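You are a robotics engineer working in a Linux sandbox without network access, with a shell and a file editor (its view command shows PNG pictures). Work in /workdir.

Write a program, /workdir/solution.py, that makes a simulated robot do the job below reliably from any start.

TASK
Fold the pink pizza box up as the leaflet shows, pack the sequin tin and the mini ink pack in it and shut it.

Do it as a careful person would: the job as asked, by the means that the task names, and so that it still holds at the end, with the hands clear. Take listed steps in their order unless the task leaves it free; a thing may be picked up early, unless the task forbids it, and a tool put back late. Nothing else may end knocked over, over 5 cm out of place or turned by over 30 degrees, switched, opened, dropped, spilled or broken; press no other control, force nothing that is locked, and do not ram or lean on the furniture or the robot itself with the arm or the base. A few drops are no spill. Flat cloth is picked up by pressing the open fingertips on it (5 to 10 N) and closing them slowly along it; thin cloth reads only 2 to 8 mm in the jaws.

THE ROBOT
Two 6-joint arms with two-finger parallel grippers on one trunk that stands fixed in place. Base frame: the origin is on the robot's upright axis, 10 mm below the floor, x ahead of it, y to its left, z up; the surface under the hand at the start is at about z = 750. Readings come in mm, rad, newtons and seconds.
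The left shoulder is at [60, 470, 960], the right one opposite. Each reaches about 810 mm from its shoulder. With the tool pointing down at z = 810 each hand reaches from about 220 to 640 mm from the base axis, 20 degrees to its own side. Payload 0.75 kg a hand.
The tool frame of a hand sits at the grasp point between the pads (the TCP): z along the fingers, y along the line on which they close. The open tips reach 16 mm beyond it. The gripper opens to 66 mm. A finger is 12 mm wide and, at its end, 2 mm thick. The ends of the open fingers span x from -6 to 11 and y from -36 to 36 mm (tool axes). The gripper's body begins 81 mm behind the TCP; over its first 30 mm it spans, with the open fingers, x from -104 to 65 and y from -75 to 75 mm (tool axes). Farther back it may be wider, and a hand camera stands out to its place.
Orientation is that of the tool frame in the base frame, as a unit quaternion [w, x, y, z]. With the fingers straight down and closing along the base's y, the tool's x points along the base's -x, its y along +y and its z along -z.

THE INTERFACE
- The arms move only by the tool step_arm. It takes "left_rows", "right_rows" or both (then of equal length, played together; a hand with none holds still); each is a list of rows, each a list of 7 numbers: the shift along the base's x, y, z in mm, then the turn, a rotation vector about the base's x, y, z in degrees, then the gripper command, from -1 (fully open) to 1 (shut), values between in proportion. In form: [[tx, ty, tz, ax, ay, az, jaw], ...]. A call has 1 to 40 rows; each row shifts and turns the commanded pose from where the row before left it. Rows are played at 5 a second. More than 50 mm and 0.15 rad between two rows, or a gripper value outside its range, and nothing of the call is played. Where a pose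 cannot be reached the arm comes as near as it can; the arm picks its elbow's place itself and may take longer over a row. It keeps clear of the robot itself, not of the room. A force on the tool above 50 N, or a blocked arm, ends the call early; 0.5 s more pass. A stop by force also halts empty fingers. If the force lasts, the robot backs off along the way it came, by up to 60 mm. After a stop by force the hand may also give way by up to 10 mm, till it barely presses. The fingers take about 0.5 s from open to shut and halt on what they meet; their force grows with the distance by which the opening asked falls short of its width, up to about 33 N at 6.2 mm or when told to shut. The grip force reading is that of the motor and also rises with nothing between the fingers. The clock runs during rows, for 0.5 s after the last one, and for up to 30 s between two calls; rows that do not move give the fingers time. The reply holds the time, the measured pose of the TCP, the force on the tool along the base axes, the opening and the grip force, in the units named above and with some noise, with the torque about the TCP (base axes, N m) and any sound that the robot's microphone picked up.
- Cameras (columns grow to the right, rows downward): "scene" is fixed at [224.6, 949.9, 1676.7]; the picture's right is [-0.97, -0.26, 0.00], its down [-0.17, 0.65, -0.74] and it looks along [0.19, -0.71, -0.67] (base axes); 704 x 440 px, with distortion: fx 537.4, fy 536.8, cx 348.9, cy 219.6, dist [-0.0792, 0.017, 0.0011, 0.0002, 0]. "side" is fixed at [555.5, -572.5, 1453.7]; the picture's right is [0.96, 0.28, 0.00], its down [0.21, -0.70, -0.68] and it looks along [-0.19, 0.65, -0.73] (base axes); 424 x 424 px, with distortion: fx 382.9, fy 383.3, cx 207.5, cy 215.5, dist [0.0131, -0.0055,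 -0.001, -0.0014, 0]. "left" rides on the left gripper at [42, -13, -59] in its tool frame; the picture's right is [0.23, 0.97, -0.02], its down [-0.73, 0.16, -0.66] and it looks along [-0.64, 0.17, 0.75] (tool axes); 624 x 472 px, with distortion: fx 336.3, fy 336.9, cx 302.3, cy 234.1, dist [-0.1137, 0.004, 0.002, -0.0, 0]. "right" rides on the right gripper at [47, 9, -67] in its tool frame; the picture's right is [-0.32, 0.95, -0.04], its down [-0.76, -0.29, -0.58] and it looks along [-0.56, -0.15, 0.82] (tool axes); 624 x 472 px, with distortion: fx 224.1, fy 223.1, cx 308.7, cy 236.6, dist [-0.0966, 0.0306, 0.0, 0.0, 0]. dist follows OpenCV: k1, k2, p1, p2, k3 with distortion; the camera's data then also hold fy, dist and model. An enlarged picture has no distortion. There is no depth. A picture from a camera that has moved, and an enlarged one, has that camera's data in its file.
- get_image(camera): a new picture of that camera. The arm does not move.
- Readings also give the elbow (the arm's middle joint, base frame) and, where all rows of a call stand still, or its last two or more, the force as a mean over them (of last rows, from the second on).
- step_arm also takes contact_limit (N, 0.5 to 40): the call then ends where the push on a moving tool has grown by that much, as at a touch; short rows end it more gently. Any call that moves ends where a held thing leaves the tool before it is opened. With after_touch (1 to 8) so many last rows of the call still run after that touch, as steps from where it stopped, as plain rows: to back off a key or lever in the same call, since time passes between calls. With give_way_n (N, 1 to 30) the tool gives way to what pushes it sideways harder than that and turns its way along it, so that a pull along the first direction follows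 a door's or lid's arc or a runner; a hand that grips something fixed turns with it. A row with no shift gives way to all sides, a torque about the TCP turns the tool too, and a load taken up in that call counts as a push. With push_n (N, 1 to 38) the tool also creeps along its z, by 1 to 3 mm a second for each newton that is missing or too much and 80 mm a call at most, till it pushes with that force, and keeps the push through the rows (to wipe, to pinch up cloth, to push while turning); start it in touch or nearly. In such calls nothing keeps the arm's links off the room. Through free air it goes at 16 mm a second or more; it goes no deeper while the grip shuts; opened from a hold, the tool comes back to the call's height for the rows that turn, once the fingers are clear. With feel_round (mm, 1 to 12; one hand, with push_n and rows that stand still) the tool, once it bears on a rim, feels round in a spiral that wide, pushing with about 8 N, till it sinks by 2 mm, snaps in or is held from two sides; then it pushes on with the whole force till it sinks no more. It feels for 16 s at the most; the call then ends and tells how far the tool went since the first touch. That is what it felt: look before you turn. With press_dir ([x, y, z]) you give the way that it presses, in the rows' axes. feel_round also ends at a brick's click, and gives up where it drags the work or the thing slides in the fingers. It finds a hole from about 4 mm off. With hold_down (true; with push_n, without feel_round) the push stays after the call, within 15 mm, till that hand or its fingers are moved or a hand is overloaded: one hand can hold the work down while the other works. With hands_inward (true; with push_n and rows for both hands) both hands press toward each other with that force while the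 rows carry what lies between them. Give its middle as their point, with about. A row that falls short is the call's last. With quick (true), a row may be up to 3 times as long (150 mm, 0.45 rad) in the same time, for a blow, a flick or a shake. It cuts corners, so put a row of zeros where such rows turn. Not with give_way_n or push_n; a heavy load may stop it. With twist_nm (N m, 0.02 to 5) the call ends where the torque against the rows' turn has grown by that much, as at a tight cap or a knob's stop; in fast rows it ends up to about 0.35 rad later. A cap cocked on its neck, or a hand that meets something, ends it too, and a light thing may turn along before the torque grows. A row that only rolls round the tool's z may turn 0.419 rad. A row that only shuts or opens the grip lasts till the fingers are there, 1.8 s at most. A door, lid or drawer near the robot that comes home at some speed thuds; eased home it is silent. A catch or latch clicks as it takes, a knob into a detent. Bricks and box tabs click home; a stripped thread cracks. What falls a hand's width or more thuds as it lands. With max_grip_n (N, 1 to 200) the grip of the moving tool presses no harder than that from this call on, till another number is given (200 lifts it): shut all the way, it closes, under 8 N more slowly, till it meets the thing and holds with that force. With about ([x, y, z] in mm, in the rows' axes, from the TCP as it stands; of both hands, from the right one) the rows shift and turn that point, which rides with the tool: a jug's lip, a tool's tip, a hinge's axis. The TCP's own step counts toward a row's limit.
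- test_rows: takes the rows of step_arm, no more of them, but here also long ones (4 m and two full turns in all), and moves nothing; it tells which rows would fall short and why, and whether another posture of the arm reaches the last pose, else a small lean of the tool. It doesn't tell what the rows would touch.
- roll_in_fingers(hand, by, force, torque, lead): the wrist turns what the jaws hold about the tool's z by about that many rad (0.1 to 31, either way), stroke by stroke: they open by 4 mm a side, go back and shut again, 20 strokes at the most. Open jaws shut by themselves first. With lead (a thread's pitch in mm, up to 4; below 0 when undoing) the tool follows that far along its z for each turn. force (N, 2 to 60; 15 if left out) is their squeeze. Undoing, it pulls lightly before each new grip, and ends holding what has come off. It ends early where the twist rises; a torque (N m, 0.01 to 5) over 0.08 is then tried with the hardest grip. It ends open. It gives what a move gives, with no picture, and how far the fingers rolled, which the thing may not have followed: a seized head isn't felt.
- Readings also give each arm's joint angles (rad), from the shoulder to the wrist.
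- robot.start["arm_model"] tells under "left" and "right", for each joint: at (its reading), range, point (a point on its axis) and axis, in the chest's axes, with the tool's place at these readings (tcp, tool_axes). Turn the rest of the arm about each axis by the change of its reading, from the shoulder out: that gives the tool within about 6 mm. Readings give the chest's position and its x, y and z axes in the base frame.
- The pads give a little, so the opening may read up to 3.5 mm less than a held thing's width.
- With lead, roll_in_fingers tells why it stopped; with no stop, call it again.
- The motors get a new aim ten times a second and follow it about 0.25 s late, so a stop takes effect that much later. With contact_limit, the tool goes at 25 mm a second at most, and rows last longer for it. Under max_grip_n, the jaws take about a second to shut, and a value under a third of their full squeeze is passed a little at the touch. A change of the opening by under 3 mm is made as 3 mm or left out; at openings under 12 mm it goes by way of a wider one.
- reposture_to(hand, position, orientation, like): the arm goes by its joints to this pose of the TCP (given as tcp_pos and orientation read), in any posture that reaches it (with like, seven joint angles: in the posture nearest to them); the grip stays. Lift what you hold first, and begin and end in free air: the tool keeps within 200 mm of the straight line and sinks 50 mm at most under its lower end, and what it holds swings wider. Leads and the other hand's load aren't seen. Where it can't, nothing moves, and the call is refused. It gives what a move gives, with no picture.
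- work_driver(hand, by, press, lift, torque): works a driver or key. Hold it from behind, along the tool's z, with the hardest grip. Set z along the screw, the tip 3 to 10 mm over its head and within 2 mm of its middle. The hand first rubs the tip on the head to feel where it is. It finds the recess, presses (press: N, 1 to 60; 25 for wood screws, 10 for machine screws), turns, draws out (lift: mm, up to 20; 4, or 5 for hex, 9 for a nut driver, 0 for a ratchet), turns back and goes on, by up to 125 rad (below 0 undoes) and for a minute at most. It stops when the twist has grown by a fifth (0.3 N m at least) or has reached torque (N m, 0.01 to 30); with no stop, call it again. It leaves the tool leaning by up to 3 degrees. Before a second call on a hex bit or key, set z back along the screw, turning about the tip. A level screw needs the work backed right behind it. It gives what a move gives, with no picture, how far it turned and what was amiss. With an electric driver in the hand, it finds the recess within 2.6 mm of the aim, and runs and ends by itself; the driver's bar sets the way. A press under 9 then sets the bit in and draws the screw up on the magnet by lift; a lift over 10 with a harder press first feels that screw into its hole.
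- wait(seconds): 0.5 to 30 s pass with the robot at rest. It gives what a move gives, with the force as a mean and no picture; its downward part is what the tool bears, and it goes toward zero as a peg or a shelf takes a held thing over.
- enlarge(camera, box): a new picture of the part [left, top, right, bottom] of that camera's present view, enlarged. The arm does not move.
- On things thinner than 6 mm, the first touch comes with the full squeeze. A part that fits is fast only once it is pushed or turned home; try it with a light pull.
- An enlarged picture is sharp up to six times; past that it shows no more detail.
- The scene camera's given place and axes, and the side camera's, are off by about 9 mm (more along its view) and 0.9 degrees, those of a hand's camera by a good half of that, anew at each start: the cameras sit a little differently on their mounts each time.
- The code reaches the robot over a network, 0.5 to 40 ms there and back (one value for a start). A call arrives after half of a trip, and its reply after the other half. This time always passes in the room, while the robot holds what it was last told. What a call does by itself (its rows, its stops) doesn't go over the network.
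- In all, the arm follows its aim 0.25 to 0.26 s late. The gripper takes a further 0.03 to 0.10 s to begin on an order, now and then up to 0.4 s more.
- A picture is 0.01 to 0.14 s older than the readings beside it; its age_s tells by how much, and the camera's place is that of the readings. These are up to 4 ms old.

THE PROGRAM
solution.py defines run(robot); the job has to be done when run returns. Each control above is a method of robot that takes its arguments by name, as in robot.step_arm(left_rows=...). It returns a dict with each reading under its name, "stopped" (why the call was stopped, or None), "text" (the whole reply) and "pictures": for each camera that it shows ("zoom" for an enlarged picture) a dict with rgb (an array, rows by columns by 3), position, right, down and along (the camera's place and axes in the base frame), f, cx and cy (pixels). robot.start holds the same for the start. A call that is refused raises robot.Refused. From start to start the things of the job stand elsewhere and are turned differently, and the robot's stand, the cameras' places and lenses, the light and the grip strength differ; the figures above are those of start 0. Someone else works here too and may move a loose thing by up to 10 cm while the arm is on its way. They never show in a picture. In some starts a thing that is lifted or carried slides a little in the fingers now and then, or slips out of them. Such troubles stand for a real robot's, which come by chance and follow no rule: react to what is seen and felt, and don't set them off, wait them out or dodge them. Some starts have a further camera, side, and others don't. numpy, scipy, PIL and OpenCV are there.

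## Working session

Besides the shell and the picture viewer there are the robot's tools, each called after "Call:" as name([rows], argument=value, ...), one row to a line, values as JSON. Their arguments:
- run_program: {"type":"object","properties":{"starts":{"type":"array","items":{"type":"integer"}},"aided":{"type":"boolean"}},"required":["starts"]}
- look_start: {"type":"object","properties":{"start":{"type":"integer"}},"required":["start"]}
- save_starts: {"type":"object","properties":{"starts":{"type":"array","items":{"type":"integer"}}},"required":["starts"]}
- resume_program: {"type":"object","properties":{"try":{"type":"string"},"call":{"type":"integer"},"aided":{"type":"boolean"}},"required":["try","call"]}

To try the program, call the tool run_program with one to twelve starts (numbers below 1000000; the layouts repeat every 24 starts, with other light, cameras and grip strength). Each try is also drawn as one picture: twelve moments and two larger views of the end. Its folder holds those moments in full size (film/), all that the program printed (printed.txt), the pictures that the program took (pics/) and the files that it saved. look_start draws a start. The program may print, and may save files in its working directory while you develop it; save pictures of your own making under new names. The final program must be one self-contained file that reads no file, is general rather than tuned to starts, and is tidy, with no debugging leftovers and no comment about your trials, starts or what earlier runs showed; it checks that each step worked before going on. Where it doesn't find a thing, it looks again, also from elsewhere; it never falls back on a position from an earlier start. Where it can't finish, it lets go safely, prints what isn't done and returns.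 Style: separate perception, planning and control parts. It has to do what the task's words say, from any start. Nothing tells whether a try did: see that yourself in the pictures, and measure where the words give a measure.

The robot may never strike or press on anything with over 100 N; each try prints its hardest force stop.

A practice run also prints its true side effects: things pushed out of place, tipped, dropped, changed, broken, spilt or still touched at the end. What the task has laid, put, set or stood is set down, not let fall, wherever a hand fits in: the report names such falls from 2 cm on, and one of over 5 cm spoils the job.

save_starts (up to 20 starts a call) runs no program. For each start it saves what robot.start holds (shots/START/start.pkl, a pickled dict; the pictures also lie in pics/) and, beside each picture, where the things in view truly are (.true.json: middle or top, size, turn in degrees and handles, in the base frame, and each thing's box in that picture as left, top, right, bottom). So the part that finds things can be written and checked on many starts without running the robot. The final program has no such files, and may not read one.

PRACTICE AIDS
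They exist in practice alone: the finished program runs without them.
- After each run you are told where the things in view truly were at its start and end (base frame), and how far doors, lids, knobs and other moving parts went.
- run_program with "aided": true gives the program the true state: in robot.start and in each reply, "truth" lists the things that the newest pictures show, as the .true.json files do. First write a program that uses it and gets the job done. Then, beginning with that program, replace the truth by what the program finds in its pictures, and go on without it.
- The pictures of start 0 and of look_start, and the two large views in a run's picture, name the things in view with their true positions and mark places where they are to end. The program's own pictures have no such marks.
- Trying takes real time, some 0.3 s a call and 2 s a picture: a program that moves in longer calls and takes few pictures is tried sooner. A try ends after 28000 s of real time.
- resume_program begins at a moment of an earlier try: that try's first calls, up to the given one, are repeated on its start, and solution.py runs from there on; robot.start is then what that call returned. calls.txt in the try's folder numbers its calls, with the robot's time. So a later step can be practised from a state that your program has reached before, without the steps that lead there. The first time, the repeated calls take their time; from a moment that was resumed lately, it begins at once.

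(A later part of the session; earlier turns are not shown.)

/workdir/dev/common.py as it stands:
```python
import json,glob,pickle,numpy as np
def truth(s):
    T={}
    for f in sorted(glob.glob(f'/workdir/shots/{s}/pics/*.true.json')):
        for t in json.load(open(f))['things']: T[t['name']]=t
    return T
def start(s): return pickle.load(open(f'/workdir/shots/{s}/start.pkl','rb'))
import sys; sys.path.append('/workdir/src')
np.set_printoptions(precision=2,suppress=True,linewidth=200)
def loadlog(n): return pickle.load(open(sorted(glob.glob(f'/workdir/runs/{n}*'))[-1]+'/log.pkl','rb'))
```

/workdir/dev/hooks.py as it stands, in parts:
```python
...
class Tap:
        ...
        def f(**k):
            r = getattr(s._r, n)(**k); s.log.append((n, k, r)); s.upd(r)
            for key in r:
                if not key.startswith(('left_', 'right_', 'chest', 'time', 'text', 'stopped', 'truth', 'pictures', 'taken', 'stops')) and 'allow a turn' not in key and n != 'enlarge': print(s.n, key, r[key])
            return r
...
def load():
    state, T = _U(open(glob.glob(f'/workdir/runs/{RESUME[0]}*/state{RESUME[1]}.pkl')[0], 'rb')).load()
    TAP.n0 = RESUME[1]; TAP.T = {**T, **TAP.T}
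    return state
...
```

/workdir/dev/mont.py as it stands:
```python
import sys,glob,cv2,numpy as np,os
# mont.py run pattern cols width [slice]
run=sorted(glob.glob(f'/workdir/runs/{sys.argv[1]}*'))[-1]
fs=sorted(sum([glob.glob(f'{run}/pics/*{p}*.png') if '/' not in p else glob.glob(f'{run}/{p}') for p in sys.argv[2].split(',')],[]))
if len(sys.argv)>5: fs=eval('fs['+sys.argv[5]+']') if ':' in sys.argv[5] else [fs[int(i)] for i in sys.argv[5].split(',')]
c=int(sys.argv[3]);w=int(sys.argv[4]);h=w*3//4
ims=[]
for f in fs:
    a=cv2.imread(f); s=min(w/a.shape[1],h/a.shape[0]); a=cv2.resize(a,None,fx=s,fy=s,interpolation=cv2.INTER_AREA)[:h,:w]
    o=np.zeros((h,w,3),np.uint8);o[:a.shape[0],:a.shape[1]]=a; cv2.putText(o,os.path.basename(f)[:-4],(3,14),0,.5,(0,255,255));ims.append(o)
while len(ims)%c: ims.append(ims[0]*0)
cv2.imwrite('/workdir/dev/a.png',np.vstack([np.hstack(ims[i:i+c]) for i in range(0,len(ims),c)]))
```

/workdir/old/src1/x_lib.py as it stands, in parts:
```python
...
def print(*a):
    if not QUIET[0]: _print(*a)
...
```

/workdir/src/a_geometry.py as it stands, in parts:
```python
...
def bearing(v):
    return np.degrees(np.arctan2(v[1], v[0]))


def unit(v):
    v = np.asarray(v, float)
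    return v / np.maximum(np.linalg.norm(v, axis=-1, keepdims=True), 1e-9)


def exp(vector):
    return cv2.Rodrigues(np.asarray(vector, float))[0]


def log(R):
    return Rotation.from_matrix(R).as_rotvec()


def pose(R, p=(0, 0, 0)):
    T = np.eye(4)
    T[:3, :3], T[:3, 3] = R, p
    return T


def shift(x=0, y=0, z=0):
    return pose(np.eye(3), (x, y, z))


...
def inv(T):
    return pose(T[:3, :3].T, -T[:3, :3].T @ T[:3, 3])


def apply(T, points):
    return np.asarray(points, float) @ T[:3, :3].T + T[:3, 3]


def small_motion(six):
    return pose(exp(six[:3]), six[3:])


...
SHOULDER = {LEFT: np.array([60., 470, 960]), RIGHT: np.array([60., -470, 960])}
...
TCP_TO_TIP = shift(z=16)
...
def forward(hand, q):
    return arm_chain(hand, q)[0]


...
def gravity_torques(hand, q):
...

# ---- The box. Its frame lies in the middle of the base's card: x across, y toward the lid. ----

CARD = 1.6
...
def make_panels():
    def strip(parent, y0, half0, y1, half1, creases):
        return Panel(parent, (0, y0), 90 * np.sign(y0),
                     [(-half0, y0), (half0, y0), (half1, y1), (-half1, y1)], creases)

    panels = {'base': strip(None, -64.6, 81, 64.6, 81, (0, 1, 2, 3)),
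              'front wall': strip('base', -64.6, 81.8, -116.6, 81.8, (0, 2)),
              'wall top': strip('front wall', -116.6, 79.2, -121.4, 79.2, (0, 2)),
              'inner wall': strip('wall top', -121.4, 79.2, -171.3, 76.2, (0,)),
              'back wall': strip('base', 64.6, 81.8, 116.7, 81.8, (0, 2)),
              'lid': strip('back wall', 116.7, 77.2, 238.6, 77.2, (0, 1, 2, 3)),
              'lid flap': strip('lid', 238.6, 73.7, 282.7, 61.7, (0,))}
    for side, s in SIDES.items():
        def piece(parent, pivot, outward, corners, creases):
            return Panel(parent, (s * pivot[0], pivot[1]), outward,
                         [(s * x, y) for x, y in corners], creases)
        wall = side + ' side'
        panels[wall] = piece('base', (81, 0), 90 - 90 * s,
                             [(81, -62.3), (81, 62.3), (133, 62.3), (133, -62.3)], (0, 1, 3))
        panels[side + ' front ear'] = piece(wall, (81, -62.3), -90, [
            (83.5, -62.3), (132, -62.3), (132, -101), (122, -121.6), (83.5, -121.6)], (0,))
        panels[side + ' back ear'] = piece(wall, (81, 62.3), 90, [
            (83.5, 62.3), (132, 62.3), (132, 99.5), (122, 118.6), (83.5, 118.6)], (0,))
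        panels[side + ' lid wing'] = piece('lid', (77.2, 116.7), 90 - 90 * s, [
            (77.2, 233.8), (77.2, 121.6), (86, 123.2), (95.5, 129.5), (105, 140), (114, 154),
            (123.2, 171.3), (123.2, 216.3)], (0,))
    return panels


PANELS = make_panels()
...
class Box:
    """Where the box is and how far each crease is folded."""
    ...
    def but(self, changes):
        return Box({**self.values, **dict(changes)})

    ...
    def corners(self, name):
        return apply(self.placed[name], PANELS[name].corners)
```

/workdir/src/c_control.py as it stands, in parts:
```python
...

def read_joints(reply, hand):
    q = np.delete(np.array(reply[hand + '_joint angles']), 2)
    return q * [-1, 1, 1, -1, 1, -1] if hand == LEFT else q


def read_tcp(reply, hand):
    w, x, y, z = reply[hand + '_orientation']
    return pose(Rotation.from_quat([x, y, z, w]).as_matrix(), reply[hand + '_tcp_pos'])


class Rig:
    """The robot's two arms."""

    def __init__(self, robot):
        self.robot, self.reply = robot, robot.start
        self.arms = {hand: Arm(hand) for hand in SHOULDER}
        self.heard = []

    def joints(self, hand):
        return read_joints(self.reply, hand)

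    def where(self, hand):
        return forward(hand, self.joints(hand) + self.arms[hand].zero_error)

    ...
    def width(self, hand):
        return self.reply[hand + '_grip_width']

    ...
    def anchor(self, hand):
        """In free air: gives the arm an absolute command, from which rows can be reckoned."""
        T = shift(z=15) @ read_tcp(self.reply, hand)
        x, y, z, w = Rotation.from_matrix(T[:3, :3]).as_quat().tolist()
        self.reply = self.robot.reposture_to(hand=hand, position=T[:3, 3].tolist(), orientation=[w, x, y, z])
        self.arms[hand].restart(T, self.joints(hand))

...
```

```bash
cd /workdir && python3 dev/mont.py 030_start0 left,right,zoom 6 300 2:26
```

```text
(no output)
```

View /workdir/dev/a.png

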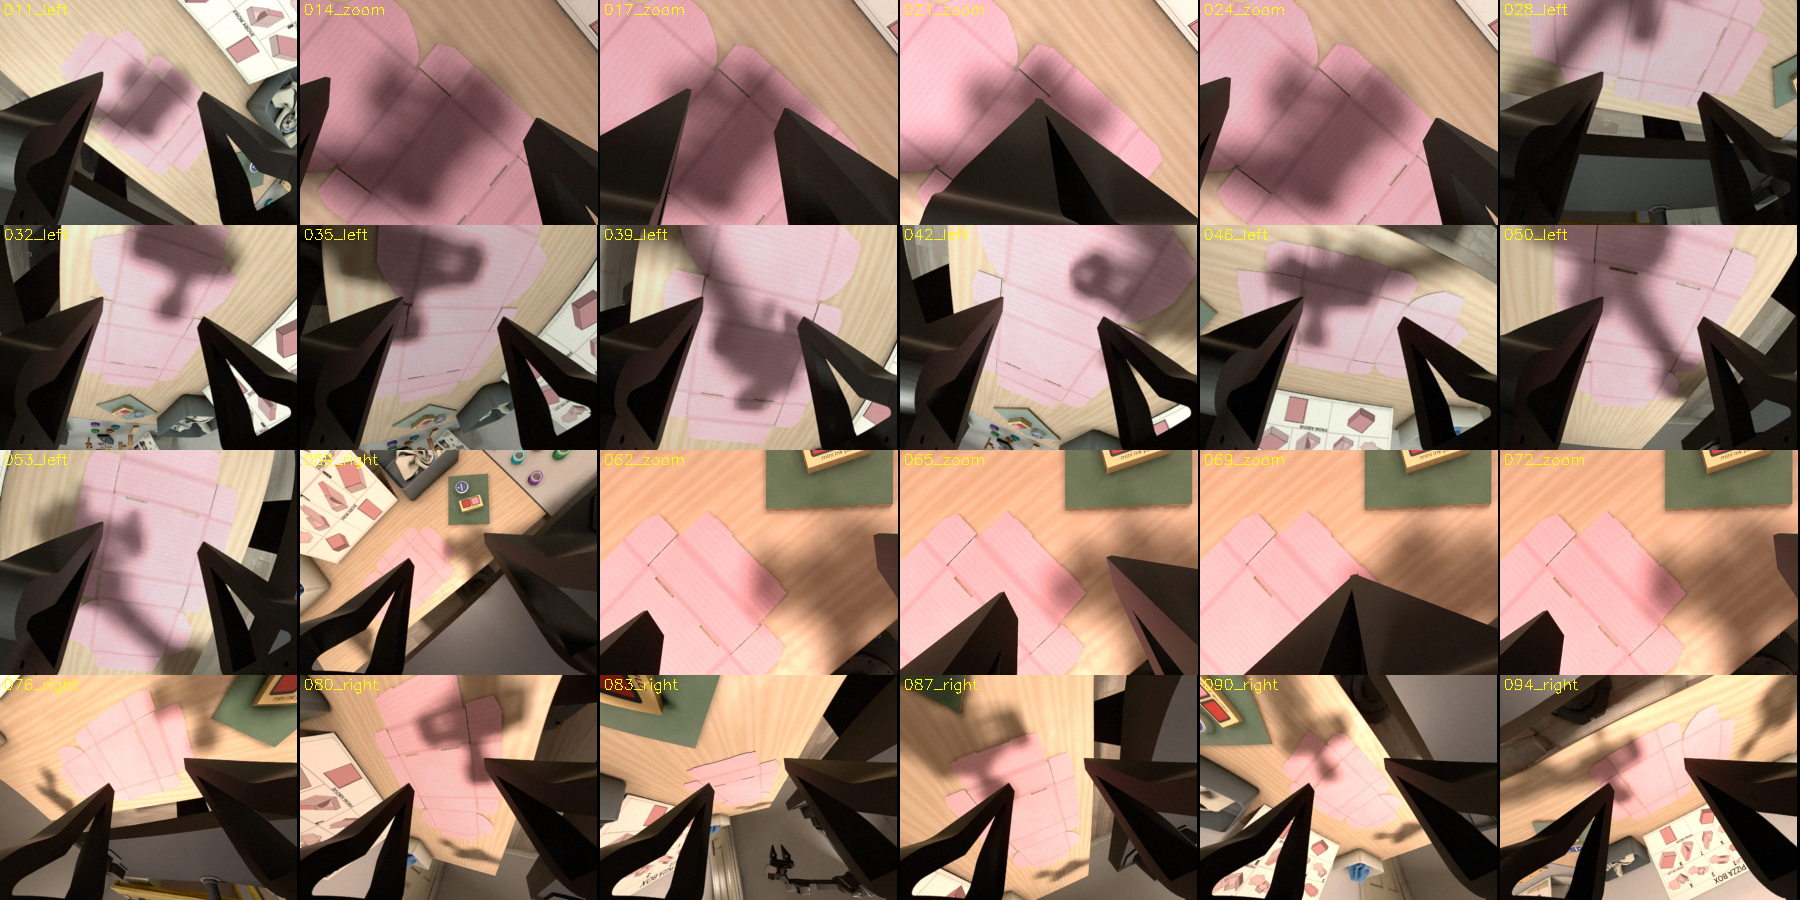

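```bash
cd /workdir && python3 - <<'EOF'
import re
s=open('src/c_control.py').read()
a=s.index('def read_joints'); b=s.index('class Rig:')
blk=s[a:b]; open('src/c_control.py','w').write(s[:a]+s[b:])
g=open('src/a_geometry.py').read()
g=g.replace('# ---- The box. Its frame', blk+'# ---- The box. Its frame')
open('src/a_geometry.py','w').write(g)
EOF
cat > src/b_perception.py <<'EOF'
from a_geometry import *
# ======================================================================================
# Perception
# ======================================================================================

TABLE_GUESS = 742


def sample(image, uv):
    uv = np.asarray(uv, np.float32)
    return cv2.remap(image, uv[..., 0], uv[..., 1], cv2.INTER_LINEAR, borderMode=cv2.BORDER_REPLICATE)


class View:
    """One picture with its lens and the camera's given seat on its hand or in the room."""

    def __init__(self, camera, picture, reading):
        self.camera, self.rgb = camera, picture['rgb']
        U, _, V = np.linalg.svd(np.array([picture['right'], picture['down'], picture['along']], float).T)
        self.seat = pose(U @ V, picture['position'])
        self.joints = {hand: read_joints(reading, hand) for hand in SHOULDER}
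        self.widths = {hand: reading[hand + '_grip_width'] for hand in SHOULDER}
        if camera in SHOULDER:
            self.seat = inv(read_tcp(reading, camera) @ TCP_TO_TIP) @ self.seat
        self.focal = np.array([picture['f'], picture.get('fy', picture['f'])], float)
        self.centre = np.array([picture['cx'], picture['cy']], float)
        self.dist = np.array(picture.get('dist', np.zeros(5)), float)
        self.size = np.array(self.rgb.shape[1::-1])
        smooth = cv2.GaussianBlur(self.rgb.astype(np.float32), (0, 0), 0.7)
        logs = np.log(smooth + 8)
        self.pink = logs @ np.float32([0.45, -1, 0.55])
        self.light = logs.mean(2)
        self.dark = (smooth.max(2) < 62).astype(np.uint8)
        self.robot = cv2.dilate(cv2.erode(self.dark, np.ones((7, 7))), np.ones((11, 11)))

    def project(self, T, points):
        """Pixels of points as seen from the camera pose T; far off the picture if behind it."""
        C = (np.asarray(points, float) - T[:3, 3]) @ T[:3, :3]
        k1, k2, p1, p2, k3 = self.dist
        depth = np.maximum(C[..., 2], 1e-2)
        x, y = C[..., 0] / depth, C[..., 1] / depth
        r2 = np.minimum(x * x + y * y, 2.6)
        k = 1 + r2 * (k1 + r2 * (k2 + r2 * k3))
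        a, b = np.clip(x, -2, 2), np.clip(y, -2, 2)
        u = x * k + 2 * p1 * a * b + p2 * (r2 + 2 * a * a)
        v = y * k + 2 * p2 * a * b + p1 * (r2 + 2 * b * b)
        return np.clip(np.stack([u, v], -1) * self.focal + self.centre, -2e4, 2e4)

    def rays(self, T, uv):
        K = np.array([[self.focal[0], 0, self.centre[0]], [0, self.focal[1], self.centre[1]], [0, 0, 1]])
        xy = cv2.undistortPoints(np.asarray(uv, float).reshape(-1, 1, 2), K, self.dist).reshape(-1, 2)
        return np.c_[xy, np.ones(len(xy))] @ T[:3, :3].T

    def shows(self, uv):
        """Whether pixels are in the picture and not taken by the robot's dark body."""
        inside = np.all((uv > 2) & (uv < self.size - 3), -1)
        at = np.clip(np.round(uv).astype(int), 0, self.size - 1)
        return inside & (self.robot[at[..., 1], at[..., 0]] == 0)


def edge_samples(step=4):
    """Points along the cut edges of the flat blank: panel number, place, direction, outward normal."""
    rows = []
    for number, panel in enumerate(PANELS.values()):
        for i in panel.cut:
            n = int(np.linalg.norm(panel.edges[i]) / step)
            for t in (np.arange(n) + 0.5) / max(n, 1):
                point = panel.corners[i] + t * panel.edges[i]
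                if panel is PANELS['inner wall'] and i == 2 and 28 < abs(point[0]) < 62:
                    point = point + 2 * panel.normals[i]
                rows.append((number, point, unit(panel.edges[i]), panel.normals[i]))
    return [np.array(column) for column in zip(*rows)]


EDGE_PANEL, EDGE_POINT, EDGE_ALONG, EDGE_OUT = edge_samples()


def place_points(box, panels, points):
    T = np.array([box.placed[name] for name in PANELS])[panels]
    return np.einsum('nij,nj->ni', T[:, :3, :3], points) + T[:, :3, 3]


def first_hits(box, eye, points):
    """For rays from the eye through the points: how far along (1 at the point) each meets each panel."""
    hits = np.full((len(PANELS), len(points)), np.inf)
    for number, (name, panel) in enumerate(PANELS.items()):
        T = inv(box.placed[name])
        start, rays = apply(T, eye), (points - eye) @ T[:3, :3].T
        t = -start[2] / np.where(np.abs(rays[:, 2]) < 1e-9, 1e-9, rays[:, 2])
        met = start + rays * t[:, None]
        inside = np.all(met @ panel.normals.T <= (panel.corners * panel.normals).sum(1), 1) & (t > 0)
        hits[number, inside] = t[inside]
    return hits


class Edges:
    """The box's cut edges that were found in a view, within `reach` pixels of where they were expected."""

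    def __init__(self, view, T, box, reach):
        self.view = view
        eye = T[:3, 3]
        facing = np.array([np.sign(apply(inv(box.placed[name]), eye)[2]) for name in PANELS])
        points = EDGE_POINT + np.outer(facing[EDGE_PANEL], Z) * CARD / 2
        placed = place_points(box, EDGE_PANEL, points)
        uv = view.project(T, placed)
        along = unit(view.project(T, place_points(box, EDGE_PANEL, points + EDGE_ALONG)) - uv)
        normal = along[:, ::-1] * [1, -1]
        outward = ((view.project(T, place_points(box, EDGE_PANEL, points + EDGE_OUT)) - uv) * normal).sum(1)
        normal *= np.sign(outward)[:, None]
        hits = first_hits(box, eye, placed)
        hits[EDGE_PANEL, np.arange(len(placed))] = np.inf
        window = int(np.clip(reach / 2, 3, 8))
        beyond = eye + view.rays(T, np.clip(uv + normal * (window + 1), -50, view.size + 50))
        outline = np.isinf(first_hits(box, eye, beyond).min(0))
        keep = (hits.min(0) > 1) & view.shows(uv) & outline
        self.expected = int(keep.sum())
        uv, normal = uv[keep], normal[keep]
        offset, found = self.search(view, uv, normal, reach, window)
        self.panels, self.points = EDGE_PANEL[keep][found], points[keep][found]
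        self.normal, self.pixels = normal[found], (uv + normal * offset[:, None])[found]

    @staticmethod
    def search(view, uv, normal, reach, window):
        if not len(uv):
            return np.zeros(0), np.zeros(0, bool)
        steps = np.arange(-reach - window, reach + window + 0.1, 0.5)
        line = uv[:, None] + normal[:, None] * steps[:, None]
        k = 2 * window
        kernel = np.r_[np.ones(k), 0, -np.ones(k)].astype(np.float32)[None] / k
        drop = cv2.filter2D(sample(view.pink, line), -1, kernel)
        clear = cv2.erode(view.shows(line).astype(np.uint8), np.ones((1, 2 * k + 1)))
        drop, steps = (drop * clear)[:, k:-k], steps[k:-k]
        best = np.clip(drop.argmax(1), 2, len(steps) - 3)
        a, b, c = (drop[np.arange(len(uv)), best + i] for i in (-2, 0, 2))
        return steps[best] + np.clip(0.5 * (a - c) / np.minimum(a - 2 * b + c, -1e-6), -1, 1), b > 0.06

    def misses(self, T, box):
        uv = self.view.project(T, place_points(box, self.panels, self.points))
        return ((uv - self.pixels) * self.normal).sum(1)


def soften(residuals, scale):
    """Residuals whose squares sum to the Cauchy loss."""
    return np.sign(residuals) * np.sqrt(np.log1p((residuals / scale) ** 2))


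def solve(residuals, spread, start=None, rounds=6):
    """Gauss-Newton steps for unknowns that have a normal prior of this spread about zero."""
    spread = np.asarray(spread, float)
    start = np.zeros(len(spread)) if start is None else start / spread
    return spread * least_squares(lambda x: np.r_[residuals(x * spread), x], start,
                                  diff_step=None, max_nfev=rounds, method='trf', x_scale=3).x


def table_grid(z, cell):
    x, y = np.meshgrid(np.arange(0, 860, cell), np.arange(-620, 800, cell), indexing='ij')
    return np.stack([x, y, np.full(x.shape, z)], -1).astype(float)


def find_blank(view, T, z, cell=4):
    """The place of the flat blank on the table that best explains the pink in a view."""
    grid = table_grid(z, cell)
    uv = view.project(T, grid)
    seen, pink = view.shows(uv).astype(np.float32), sample(view.pink, uv)
    size, best = 2 * int(330 / cell) + 1, (-np.inf, None)
    for yaw in range(-180, 180, 6):
        blank, shape = Box({'x': 0, 'y': 0, 'z': 0, 'yaw': yaw}), np.zeros((size, size), np.float32)
        for name in PANELS:
            cv2.fillConvexPoly(shape, np.round(blank.corners(name)[:, 1::-1] / cell + size // 2).astype(np.int32), 1)
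        ring = cv2.dilate(shape, cv2.getStructuringElement(cv2.MORPH_ELLIPSE, (17, 17))) - shape
        (n_in, s_in), (n_out, s_out) = ([cv2.filter2D(image, -1, mask, borderType=cv2.BORDER_CONSTANT)
                                         for image in (seen, pink * seen)] for mask in (shape, ring))
        n_in, n_out = np.maximum(n_in, 1), np.maximum(n_out, 1)
        score = (s_in / n_in - s_out / n_out) * np.sqrt(n_in * n_out / (n_in + n_out))
        if score.max() > best[0]:
            x, y, _ = grid.reshape(-1, 3)[score.argmax()]
            best = score.max(), Box({'x': x, 'y': y, 'z': z, 'yaw': yaw})
    return best[1]


def resect(view, T, box, reaches=(40, 24, 12, 6, 3)):
    """Moves the camera till the box's edges fit. Gives them, or None if too few of them fit."""
    x = np.zeros(6)
    for reach in reaches:
        edges = Edges(view, T @ small_motion(x), box, reach)
        if len(edges.pixels) < 30:
            return None
        x = solve(lambda x: soften(edges.misses(T @ small_motion(x), box), max(0.7, reach / 6)),
                  [0.06] * 3 + [15] * 3, x, 15)
    good = np.abs(edges.misses(T @ small_motion(x), box)) < 1.5
    return edges if good.sum() > max(40, 0.6 * edges.expected) else None


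def fingertip_corners(width):
    return np.array([[6, side * (width / 2 + 0.6), 0] for side in (-1, 1)])


def find_fingertips(view):
    """Pixels of the fingertips' foremost corners in an enlarged view of their own camera, or None."""
    found = []
    for corner in fingertip_corners(view.widths[view.camera]):
        at = view.project(view.seat, corner)
        across = view.project(view.seat, corner + Y) - at
        ahead = across[::-1] * [1, -1]
        ahead *= np.sign(ahead @ (view.project(view.seat, corner + Z) - at))
        a, b = np.meshgrid(np.arange(-12, 12, 0.1), np.arange(-12, 12, 0.1))
        uv = at + a[..., None] * across + b[..., None] * ahead
        patch = sample(view.rgb, uv).max(2).astype(np.float32)
        low, high = np.percentile(patch, 3), np.percentile(patch[-40:], 20)
        count, labels = cv2.connectedComponents((cv2.blur(patch, (3, 3)) < min((low + high) / 2, low + 60)).astype(np.uint8))
        if high < low + 50 or not labels[0].any():
            return None
        finger = labels == np.bincount(labels[0][labels[0] > 0]).argmax()
        top = b[finger].max()
        found.append(at + a[finger & (b > top - 0.35)].mean() * across + top * ahead)
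    return np.array(found)


class Calibration:
    """The zero errors of the joints, and by how much each camera sits off its given seat."""

    def __init__(self, errors=None):
        self.errors = errors or {}

    def zero_error(self, hand):
        return self.errors.get(hand + ' arm', np.zeros(6))

    def seat(self, view):
        error = self.errors.get(view.camera, np.zeros(6))
        return pose(exp(error[:3]) @ view.seat[:3, :3], view.seat[:3, 3] + error[3:])

    def camera(self, view):
        if view.camera not in SHOULDER:
            return self.seat(view)
        return forward(view.camera, view.joints[view.camera] + self.zero_error(view.camera)) @ self.seat(view)


def calibrate(all_edges, fingertips, blank):
    """Finds the calibration and the blank's place with which all views of the blank agree."""
    spreads = {}
    for camera in sorted({edges.view.camera for edges in all_edges}):
        spreads[camera] = [0.007] * 3 + [4] * 3 if camera in SHOULDER else [0.012] * 3 + [8] * 3
        if camera in SHOULDER:
            spreads[camera + ' arm'] = [0.015, 0.01, 0.01, 0.04, 0.04, 0.04]

    def unpack(x):
        moved = blank.but({key: blank[key] + d for key, d in zip(('x', 'y', 'z', 'yaw'), x)})
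        return Calibration(dict(zip(spreads, x[4:].reshape(-1, 6)))), moved

    def residuals(x, scale):
        calibration, box = unpack(x)
        parts = [0.5 * soften(edges.misses(calibration.camera(edges.view), box), scale) for edges in all_edges]
        for view, pixels in fingertips:
            uv = view.project(calibration.seat(view), fingertip_corners(view.widths[view.camera]))
            parts.append((uv - pixels).ravel() / view.focal[0] / 0.002 / scale)
        return np.concatenate(parts)

    x, spread = None, np.r_[60, 60, 15, 10, np.concatenate(list(spreads.values()))]
    for scale in (20, 4, 1):
        x = solve(lambda x: residuals(x, scale), spread, x, 12)
    return unpack(x)
EOF
cat > dev/c1.py <<'EOF'
from common import *; from b_perception import *; import time
def views(n):
    L=loadlog(n); r=L[0][2]; out=[]
    for name,k,rep in L[1:]:
        if 'left_tcp_pos' in rep: r=rep
        if name=='get_image': out.append(View(k['camera'],rep['pictures'][k['camera']],r)); out[-1].zoom=False
        if name=='enlarge': out.append(View(k['camera'],rep['pictures']['zoom'],r)); out[-1].zoom=True
    return out
if __name__=='__main__':
  for n in ('030_start0','030_start7','030_start12'):
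    V=views(n); t=time.time(); C=Calibration(); E=[]
    for cam in ('left','right','scene','side'):
        vs=[v for v in V if v.camera==cam and not v.zoom]
        b=find_blank(vs[0],C.camera(vs[0]),742); print(cam,[b[k] for k in ('x','y','yaw')],end=' ')
        if cam=='left': blank=b
        for i,v in enumerate(vs):
            e=resect(v,C.camera(v),b); print(e and (len(e.pixels),e.expected),end=' ')
            if e: E.append(e)
            if i in (0,2) and cam in SHOULDER: C,b=calibrate(E,[],blank)
        print('%.1fs'%(time.time()-t))
    F=[(v,find_fingertips(v)) for v in V if v.zoom and v.widths[v.camera]>20]
    for ft in ([],[f for f in F if f[1] is not None]):
        C,b=calibrate(E,ft,blank); print(np.array([b[k] for k in ('x','y','z','yaw')]))
        for k,e in C.errors.items(): print('  ',k,np.degrees(e) if 'arm' in k else np.r_[np.degrees(e[:3]),e[3:]])
        print('   med px',np.array([np.median(abs(e.misses(C.camera(e.view),b))) for e in E]))
        for v,p in F:
            if p is None: print('none',end=' '); continue
            T=C.seat(v); R=v.rays(T,p); P=T[:3,3]-R*(T[2,3]/R[:,2:]); print(v.camera[0],round(v.widths[v.camera]),(P-fingertip_corners(v.widths[v.camera]))[:,:2].ravel().round(1),end=' ')
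        print()
EOF
cd dev && python3 c1.py
```

```text
left [np.float64(432.0), np.float64(108.0), 0] (258, 259) (189, 198) (219, 254) (193, 197) (190, 198) (180, 212) (258, 267) (191, 198) (219, 235) 1.2s
right [np.float64(428.0), np.float64(124.0), -6] (248, 250) (275, 302) (279, 285) (271, 288) (288, 295) (305, 313) (262, 277) 3.6s
scene [np.float64(424.0), np.float64(100.0), 0] (219, 289) 4.3s
side [np.float64(408.0), np.float64(124.0), 0] (326, 329) 5.0s
[418.43 103.61 750.81  -2.35]
   left [ -0.52   0.15   0.1   14.32  -8.51 -11.4 ]
   left arm [ 0.11 -0.14 -0.01 -2.14 -1.27  2.33]
   right [ 0.15 -0.48 -0.1  -1.97  4.28  1.97]
   right arm [-0.17  0.58 -0.56 -1.36  1.54 -2.32]
   scene [ 0.24  0.07 -0.2   6.22 -9.26 -5.88]
   side [-0.34 -0.08 -0.51  0.94 -3.42 -1.96]
   med px [0.27 0.47 0.5  0.19 0.32 0.33 0.36 0.44 0.42 0.26 0.3  0.58 0.2  0.24 0.31 0.39 0.17 0.11]
l 66 [ 1.5 -0.5  1.6  0.4] l 30 [ 1.5 -0.6  1.5  0.2] l 66 [ 1.4 -0.4  1.5  0.6] r 66 [0.5 0.3 0.7 2.1] r 30 [ 0.3 -0.   0.6  1.6] r 66 [ 0.4 -0.   0.7  1.7] 
[420.57 105.23 750.48  -2.11]
   left [ -0.49   0.38   0.2   12.38  -8.17 -11.11]
   left arm [ 0.44 -0.37  0.23 -2.15 -1.44  2.21]
   right [ 0.09 -0.27  0.13 -3.73  3.13  3.69]
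   right arm [-0.21  0.45 -0.53 -1.42  1.36 -2.79]
   scene [ 0.25  0.11  0.02  5.7  -8.46 -5.92]
   side [-0.33 -0.18 -0.32  4.08 -1.57 -2.07]
   med px [0.34 0.52 0.41 0.29 0.44 0.34 0.57 0.62 0.32 0.3  0.43 0.89 0.26 0.24 0.25 0.38 0.17 0.11]
l 66 [ 0.2 -0.2  0.2  0.3] l 30 [ 0.2 -0.4  0.1  0.2] l 66 [ 0.1 -0.1  0.   0.5] r 66 [0.1 0.2 0.1 0.4] r 30 [-0.1 -0.6  0.   0.2] r 66 [ 0.1 -0.2  0.1 -0.1] 
left [np.float64(352.0), np.float64(40.0), -6] (263, 264) (269, 275) (230, 234) (212, 212) (179, 183) (205, 214) (230, 232) (194, 201) (206, 214) 1.2s
right [np.float64(396.0), np.float64(4.0), -6] (280, 286) (274, 276) (232, 247) (283, 307) (246, 262) (265, 288) (286, 286) 3.6s
scene [np.float64(364.0), np.float64(52.0), -6] (335, 335) 4.3s
side [np.float64(360.0), np.float64(44.0), -6] (335, 335) 5.0s
[368.75  50.47 741.46  -2.4 ]
   left [ 0.08  0.03 -0.09 -1.85  2.37 -8.31]
   left arm [ 0.92  0.32 -0.44  1.27  1.99 -2.1 ]
   right [ 0.4  -0.97 -0.13 -2.06  1.91 -3.23]
   right arm [ 1.09  0.51 -0.89  1.01 -3.29 -3.3 ]
   scene [-0.58 -0.19  0.72 12.47  3.27 -2.08]
   side [ 0.33 -0.04  0.57  5.11  3.11  3.21]
   med px [0.33 0.28 0.48 0.64 0.43 0.49 0.94 0.28 0.33 0.22 0.27 0.26 0.25 0.25 0.32 0.34 0.14 0.11]
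l 66 [ 1.9 -0.3  1.5  1.6] l 30 [1.8 0.  1.5 1.4] l 66 [2.  0.  1.5 1.9] none r 30 [ 1.2 -1.3  1.6  0.7] r 66 [ 1.1 -1.9  0.3 -2. ] 
[369.76  50.03 741.91  -2.63]
   left [-0.13  0.3  -0.43 -4.66  1.43 -6.81]
   left arm [ 1.02 -0.2  -0.03  1.3   1.73 -1.67]
   right [ 0.56 -0.83 -0.6  -3.03  2.89 -3.37]
   right arm [ 0.96  0.47 -0.89  1.03 -3.29 -2.69]
   scene [-0.55 -0.19  0.51 12.07  4.16 -2.03]
   side [ 0.28 -0.07  0.37  6.53  2.29  3.59]
   med px [0.73 0.71 0.5  0.37 0.47 0.56 1.15 0.54 0.27 0.21 0.27 0.29 0.2  0.34 0.37 0.56 0.13 0.11]
l 66 [ 0.1 -0.3  0.   0.4] l 30 [ 0.2 -0.4  0.   0.4] l 66 [ 0.3 -0.1  0.1  0.6] none r 30 [ 0.1 -0.4  0.8  1.7] r 66 [-0.1 -0.9 -0.3 -1. ] 
left [np.float64(424.0), np.float64(28.0), 18] (204, 207) (153, 156) (217, 220) (191, 193) (169, 173) (175, 181) (262, 263) (176, 179) (205, 206) 1.1s
right [np.float64(440.0), np.float64(48.0), 18] (273, 273) (294, 294) (289, 290) (302, 311) (302, 305) (281, 286) (279, 282) 3.4s
scene [np.float64(428.0), np.float64(36.0), 18] (267, 268) 4.1s
side [np.float64(432.0), np.float64(32.0), 18] (320, 326) 4.9s
[419.05  34.27 746.14  17.08]
   left [ 0.56 -0.13 -0.   -8.21  0.95 -1.01]
   left arm [-0.76  0.1  -0.22  1.43  0.78 -0.64]
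   right [ 0.52 -0.63 -0.05 -1.2  -0.48  1.09]
   right arm [-0.35  0.17 -0.06  0.07  1.93 -1.88]
   scene [-0.23  0.25 -0.57  0.57 -2.32  0.14]
   side [  0.38   0.44  -0.27   4.57   6.66 -13.95]
   med px [0.23 0.54 0.35 0.28 0.27 0.28 0.33 0.43 0.39 0.31 0.38 0.34 0.34 0.36 0.36 0.42 0.16 0.25]
none l 30 [ 2.1 -0.   1.9  0.9] none none r 30 [ 1.  -0.6  1.4 -0.1] none 
[419.68  34.12 746.53  17.05]
   left [  0.47   0.15  -0.09 -10.11   0.24  -1.91]
   left arm [-0.73  0.09 -0.27  1.44  0.8  -0.61]
   right [ 0.58 -0.48  0.23 -2.22  0.09  0.48]
   right arm [-0.42  0.14 -0.04  0.08  1.91 -2.14]
   scene [-0.23  0.22 -0.59  1.   -2.37  0.42]
   side [  0.39   0.43  -0.29   4.94   6.65 -13.75]
   med px [0.23 0.38 0.28 0.31 0.47 0.27 0.64 0.45 0.48 0.3  0.41 0.39 0.26 0.29 0.42 0.52 0.17 0.25]
none l 30 [ 0.3 -0.5  0.2  0.7] none none r 30 [ 0.  -0.5  0.3  0.2] none 
```

```bash
cd /workdir/dev && cat > c2.py <<'EOF'
from c1 import *
import os
D={}
if os.path.exists('c2.pkl'): D=pickle.load(open('c2.pkl','rb'))
for n,tr in (('030_start0',(417,109,750,-1.7)),('030_start7',(365,43,741,-3.3)),('030_start12',(423,35,745,17.1))):
    b=Box(dict(zip(('x','y','z','yaw'),tr)))
    if n not in D:
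        V=views(n); C=Calibration(); E=[e for v in V if not v.zoom and v.camera in SHOULDER and (e:=resect(v,C.camera(v),b))]
        C,_=calibrate(E,[],b); F=[]
        for v in V:
            if v.zoom and v.widths[v.camera]>20:
                s=v.seat; v.seat=C.seat(v); p=find_fingertips(v); v.seat=s
                if p is not None: F.append((v,p))
        D[n]=E,F; pickle.dump(D,open('c2.pkl','wb'))
    E,F=D[n]
    for h in SHOULDER:
      Eh=[e for e in E if e.view.camera==h]; G=[gravity_torques(h,e.view.joints[h]) for e in Eh]; f0=Eh[0].view.focal.copy(); c0=Eh[0].view.centre.copy(); P0=[e.pixels.copy() for e in Eh]
      S=dict(off=[.04]*6,cam=[.01]*3+[8]*3,base=[4]*3,tilt=[.005]*2,sag=[.005]*6,lash=[.01]*6,lens=[.01,2,2],bias=[1],gain=[.01]*6,link=[2,2,2])
      for use in ('base','base bias','base bias lens','base bias sag','base bias lash','base bias gain','base bias lens lash','base bias lens lash gain sag tilt'):
        keys=['off','cam']+use.split(); sp=np.concatenate([S[k] for k in keys])
        def un(x):
            p={k:np.zeros(len(S[k])) for k in S}; i=0
            for k in keys: p[k]=x[i:i+len(S[k])]; i+=len(S[k])
            return p
        def res(x):
            p=un(x); r=[]
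            for e,g,px in zip(Eh,G,P0):
                v=e.view; v.focal=f0*(1+p['lens'][0]); v.centre=c0+p['lens'][1:]; q=v.joints[h]
                T=shift(*p['base'])@shift(*SHOULDER[h])@pose(exp([*p['tilt'],0]))@shift(*-SHOULDER[h])@forward(h,q+p['off']+p['sag']*g+p['lash']*np.tanh(g/.02)+p['gain']*q)@Calibration({h:p['cam']}).seat(v)
                r.append(e.misses(T,b)+p['bias']); v.focal=f0; v.centre=c0
            return np.concatenate(r)
        x=None
        for sc in (10,.7): x=solve(lambda x:.5*soften(res(x),sc),sp,x,15)
        p=un(x); tips=[]
        for v,px in F:
            if v.camera==h: T=Calibration({h:p['cam']}).seat(v); R=v.rays(T,px); tips.append((T[:3,3]-R*(T[2,3]/R[:,2:])-fingertip_corners(v.widths[h]))[:,:2].ravel())
        print(n[9:],h[0],'%.2f'%np.median(abs(res(x))),'tip',np.median(tips,0).round(1),*[f"{k}{(np.degrees(p[k]) if k in('sag','lash','tilt','gain') else p[k]*[100,1,1] if k=='lens' else p[k]).round(1)}" for k in keys[2:]])
EOF
python3 c2.py | tr -s ' '
```

```text
0 l 0.35 tip [ 1.5 -0.5 1.5 0.4] base[-6. 0.9 -1.8]
0 l 0.35 tip [ 1.5 -0.5 1.4 0.4] base[-5.9 0.9 -1.9] bias[-0.1]
0 l 0.32 tip [ 1.6 -1.6 1.6 -0.4] base[-6. 0.8 -2.2] bias[-0.2] lens[ 0.3 -2.4 -0.2]
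0 l 0.29 tip [ 1.6 -0.5 1.5 0.2] base[-6.9 1.7 -0.6] bias[-0.2] sag[-0. -0.1 0.1 -0.1 -0.4 0. ]
0 l 0.31 tip [ 1.5 -0.2 1.4 1.2] base[-6.1 -0.2 -2.9] bias[-0.1] lash[ 0. -0. 0. 0. -0.1 -0. ]
0 l 0.28 tip [ 1.9 -0.2 1.8 -0.1] base[-5.7 0.4 -0.7] bias[-0.1] gain[ 0.3 -0.1 0.1 0. 0.2 -0. ]
0 l 0.30 tip [ 1.2 -1.1 1.2 0.3] base[-6.1 -0.1 -3.4] bias[-0.2] lens[ 0.1 -2.3 0. ] lash[ 0. -0. 0. 0. -0.1 -0. ]
0 l 0.27 tip [ 1.2 -1.1 1.2 -0.8] base[-6.3 1.6 -1.1] bias[-0.] lens[-0.1 -1.8 -0. ] lash[-0. 0. 0. -0. 0. -0.1] gain[ 0.2 -0.1 0. 0. 0.2 -0. ] sag[-0. -0. -0.1 0. -0. -0. ] tilt[0.1 0. ]
0 r 0.28 tip [0.9 0. 1.2 1.4] base[4.1 2.2 2.6]
0 r 0.28 tip [1. 0. 1.4 1.5] base[3.9 2. 2.3] bias[0.2]
0 r 0.28 tip [ 1.5 -0. 1.8 1.5] base[4.3 2. 2.2] bias[0.1] lens[ 0.3 -0.3 -0.2]
0 r 0.25 tip [ 0.7 -0.8 1.1 1.1] base[ 3. 3.9 -0.5] bias[0.2] sag[ 0. 0.1 0.1 -0.2 -0.1 0.1]
0 r 0.24 tip [ 0.6 -0.7 1. 1.7] base[ 2.1 2.7 -0.3] bias[0.3] lash[-0. 0.1 -0.1 -0.1 -0. 0.2]
0 r 0.23 tip [ 0.6 -1.5 1. 1.5] base[3. 3.9 0.5] bias[0.2] gain[-0.6 0.1 -0.2 0.1 0.2 0. ]
0 r 0.24 tip [ 0.8 -1. 1.2 1.5] base[ 2.2 2.7 -0.2] bias[0.2] lens[ 0.3 -0.4 0.1] lash[-0. 0.1 -0.1 -0.1 0. 0.2]
0 r 0.20 tip [ 1. -1.1 1.4 1.5] base[ 4. 3.2 -1. ] bias[0.2] lens[-0.1 -0.2 -0.5] lash[-0. 0. -0.1 -0.1 -0.1 0.1] gain[-0.5 -0.2 0. -0. 0.1 0. ] sag[-0. 0.1 0.3 0.1 0. 0. ] tilt[-0. -0.4]
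7 l 0.41 tip [ 1.6 -0.2 1.4 1.3] base[ 4.8 -0.8 -0.5]
7 l 0.41 tip [ 1.7 -0.3 1.5 1.4] base[ 4.8 -0.9 -0.3] bias[0.2]
7 l 0.37 tip [ 2.1 -1.3 1.9 1.9] base[ 5. -0.7 -0.4] bias[-0.] lens[ 0.9 -0.7 0.6]
7 l 0.32 tip [ 1.9 -0.9 1.6 0.6] base[ 6.5 -1.2 0.4] bias[0.] sag[-0. -0. 0.3 0.3 -0.2 0. ]
7 l 0.42 tip [ 2. -0.2 1.8 0.9] base[ 4.6 -1.5 0.4] bias[0.1] lash[-0. 0. -0. 0. 0. 0.]
7 l 0.35 tip [ 1.9 -0.7 1.7 1.2] base[ 6.5 -2.8 -1.6] bias[-0.] gain[ 0. -0.2 -0.4 -0.2 -0.1 -0. ]
7 l 0.36 tip [ 2.7 -1. 2.5 1.2] base[ 4.6 -1.4 0.6] bias[-0.] lens[ 0.9 -0.7 0.1] lash[-0. 0. -0. 0. 0. -0.]
7 l 0.28 tip [ 2.2 -1.6 2. 0.1] base[7.3 0.5 0.3] bias[-0.1] lens[ 0.4 -1.2 -0.5] lash[0. 0. 0. 0. 0.1 0. ] gain[-0. -0.8 -0.1 0. 0.4 -0. ] sag[ 0. 0.1 -0.1 0.1 -0.1 0. ] tilt[-0.1 -0.2]
7 r 0.27 tip [ 1.1 -1.6 6.2 -2.4] base[-10.5 -3.7 -0.4]
7 r 0.27 tip [ 1. -1.6 6.2 -2.4] base[-10.4 -3.7 -0.4] bias[-0.]
7 r 0.26 tip [ 0.3 -2. 5.5 -2.4] base[-10.6 -3.7 -0.3] bias[-0.] lens[-0. 0.1 1.6]
7 r 0.26 tip [ 1.4 -0.9 6.5 -2.6] base[-9.9 -3.6 0.3] bias[-0.] sag[-0. 0. -0. 0.3 0.3 0.1]
7 r 0.23 tip [ 1.4 0.1 6.4 -2.9] base[-9.6 -4.5 1.3] bias[-0.1] lash[ 0. 0. -0. 0.1 0. 0.1]
7 r 0.26 tip [ 0.9 -1.8 6.1 -2.4] base[-10.6 -3.6 -0. ] bias[-0.1] gain[-0.1 -0.1 -0.1 -0. -0.1 0. ]
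7 r 0.23 tip [ 0.8 -0.3 5.8 -2.6] base[-9.7 -4.3 0.8] bias[-0.1] lens[-0. 0.4 1.1] lash[ 0. 0. -0. 0.1 0. 0.1]
7 r 0.20 tip [ 0.9 -0.9 6. -2.4] base[-11.3 -3.6 0.8] bias[-0.1] lens[-0.3 0.3 -0.1] lash[-0. 0. -0. 0.2 -0.1 0.2] gain[-0.6 -0.1 -0.2 0.1 -0.1 -0.1] sag[ 0. -0. 0.1 -0.1 0.1 0. ] tilt[-0.2 0. ]
12 l 0.31 tip [ 2.4 0.3 5.7 10.1] base[ 0.8 -2.4 -1.4]
12 l 0.31 tip [ 2.6 0.2 5.9 10.1] base[ 0.8 -2.5 -0.7] bias[0.2]
12 l 0.30 tip [ 2.5 -0.7 5.8 10.6] base[ 0.4 -2.7 -0.3] bias[0.] lens[ 0.7 -1.2 1.5]
12 l 0.30 tip [2.6 0.1 5.8 9.8] base[ 0.7 -2.5 0.1] bias[0.2] sag[ 0. -0. 0.1 0. 0.2 0. ]
12 l 0.31 tip [2.6 0.2 5.9 9.9] base[ 0.8 -2.1 -0.3] bias[0.2] lash[-0. 0. -0. -0. 0. 0.]
12 l 0.28 tip [ 2.5 0.2 5.8 10. ] base[ 1.1 -3.8 -1. ] bias[0.1] gain[ 0. -0.1 -0.3 -0.1 -0.2 -0. ]
12 l 0.28 tip [ 2.2 -1. 5.5 11. ] base[ 0. -2.1 -0.4] bias[0.1] lens[ 0.8 -1.3 1.9] lash[-0. 0. -0. -0. 0. -0.]
12 l 0.25 tip [ 2.1 -0.9 5.4 11.2] base[ 0.1 -3.5 -1.8] bias[0.] lens[ 0.6 -1.4 1.7] lash[-0. 0. -0. -0.1 -0. 0. ] gain[-0.2 0.3 -0.2 -0.1 -0.2 -0. ] sag[ 0. -0.1 0.2 0. -0. -0. ] tilt[0.2 0.1]
12 r 0.29 tip [ 1.9 -1.2 2.3 -0.7] base[0.3 3.6 2. ]
12 r 0.29 tip [ 1.9 -1.1 2.3 -0.6] base[0.2 3.5 1.8] bias[0.1]
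12 r 0.28 tip [ 1.4 -1.6 1.9 -0.7] base[0.6 3.4 1.1] bias[-0.] lens[ 0.3 -0.7 0.5]
12 r 0.27 tip [ 2.1 -0.8 2.6 -0.5] base[-0. 2.8 2.8] bias[0.] sag[-0. -0.1 0. 0. 0.3 0. ]
12 r 0.29 tip [ 2.4 -1.1 2.8 -0.9] base[-0.4 3.7 2.8] bias[0.1] lash[ 0. 0. -0. 0. 0. -0.]
12 r 0.28 tip [ 1.8 -1.2 2.3 -0.8] base[-0.5 3.1 2.3] bias[-0.] gain[-0. -0.4 -0.1 -0. -0.1 -0. ]
12 r 0.25 tip [ 2.3 -1.7 2.8 -1.2] base[-0.7 3.8 2.6] bias[-0.1] lens[ 0.5 -1.1 0.4] lash[ 0. 0. -0. 0. 0. -0.]
12 r 0.22 tip [ 2. -0.7 2.5 -0.2] base[2.5 2.1 0.8] bias[0.] lens[ 0.2 -0.3 0.3] lash[ 0. 0.1 0. 0. -0. -0. ] gain[ 0.1 0.2 -0.3 0.1 -0.3 0. ] sag[-0. -0.1 -0.2 -0.1 0.1 -0. ] tilt[-0.3 -0.4]
```

```bash
cd /workdir/dev && cat > c3.py <<'EOF'
from c1 import *
D=pickle.load(open('c2.pkl','rb')); acc={}
names=list(PANELS); ims=[]
for n,tr in (('030_start0',(417,109,750,-1.7)),('030_start7',(365,43,741,-3.3)),('030_start12',(423,35,745,17.1))):
    b=Box(dict(zip(('x','y','z','yaw'),tr)))
    for e in D[n][0]:
        if e.view.camera!='left': continue
        T=Calibration().camera(e.view); x=None
        for sc in (10,.7): x=solve(lambda x:soften(e.misses(T@small_motion(x),b),sc),[.06]*3+[15]*3,x,20)
        T=T@small_motion(x); R=e.view.rays(T,e.pixels); P=apply(inv(b.frame),T[:3,3]+R*((b['z']+.8-T[2,3])/R[:,2:]))
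        for k,p,q in zip(e.panels,e.points,P):
            i=np.argmin(np.linalg.norm(EDGE_POINT[:,:2]-p[:2],axis=1)); o=EDGE_OUT[i]
            acc.setdefault((names[k].replace('left ','').replace('right ',''),round(bearing([abs(o[0]),o[1]])),int(abs(p[1])//25)),[]).append((q-p)@o)
        xs,ys=np.meshgrid(np.arange(-145,145,.25),np.arange(-185,295,.25),indexing='ij'); uv=e.view.project(T,apply(b.frame,np.stack([xs,ys,0*xs+.8],-1)))
        a=sample(e.view.rgb,uv).astype('f4'); a=a/cv2.GaussianBlur(a.mean(2),(0,0),30)[...,None]*170; w=e.view.shows(uv)*np.linalg.norm(np.gradient(uv,axis=0),axis=2)**2*np.linalg.norm(np.gradient(uv,axis=1),axis=2)**2
        ims.append((a*w[...,None],w))
for k,v in sorted(acc.items()): print(k,'%.1f'%np.median(v),end='; ')
cv2.imwrite('a.png',np.clip(sum(i[0] for i in ims)/(sum(i[1] for i in ims)[...,None]+1e-12),0,255)[:620,:,::-1])
EOF
python3 c3.py
```

```text
('back ear', 0, 2) -0.4; ('back ear', 0, 3) -0.3; ('back ear', 0, 4) -0.1; ('back ear', 28, 4) -0.3; ('back ear', 90, 4) 0.5; ('front ear', -90, 4) 0.2; ('front ear', -26, 4) -0.1; ('front ear', 0, 2) -0.4; ('front ear', 0, 3) -0.3; ('front ear', 0, 4) -0.0; ('inner wall', -90, 6) 0.2; ('inner wall', -3, 4) -0.5; ('inner wall', -3, 5) -0.3; ('inner wall', -3, 6) -0.3; ('lid flap', 15, 9) -0.2; ('lid flap', 15, 10) -0.1; ('lid flap', 15, 11) -0.1; ('lid flap', 90, 11) 0.2; ('lid wing', -80, 4) 0.2; ('lid wing', -56, 4) 0.4; ('lid wing', -56, 5) 0.5; ('lid wing', -42, 5) 0.4; ('lid wing', -33, 5) 0.4; ('lid wing', -33, 6) 0.4; ('lid wing', -28, 6) 0.1; ('lid wing', 0, 6) -0.4; ('lid wing', 0, 7) -0.4; ('lid wing', 0, 8) -0.4; ('lid wing', 69, 8) -0.0; ('lid wing', 69, 9) 0.2; ('side', 0, 0) 0.0; ('side', 0, 1) 0.0; ('side', 0, 2) -0.1; ('wall top', 0, 4) -0.6; [ WARN:0@12.499] global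 loadsave.cpp:1063 imwrite_ Unsupported depth image for selected encoder is fallbacked to CV_8U.
```

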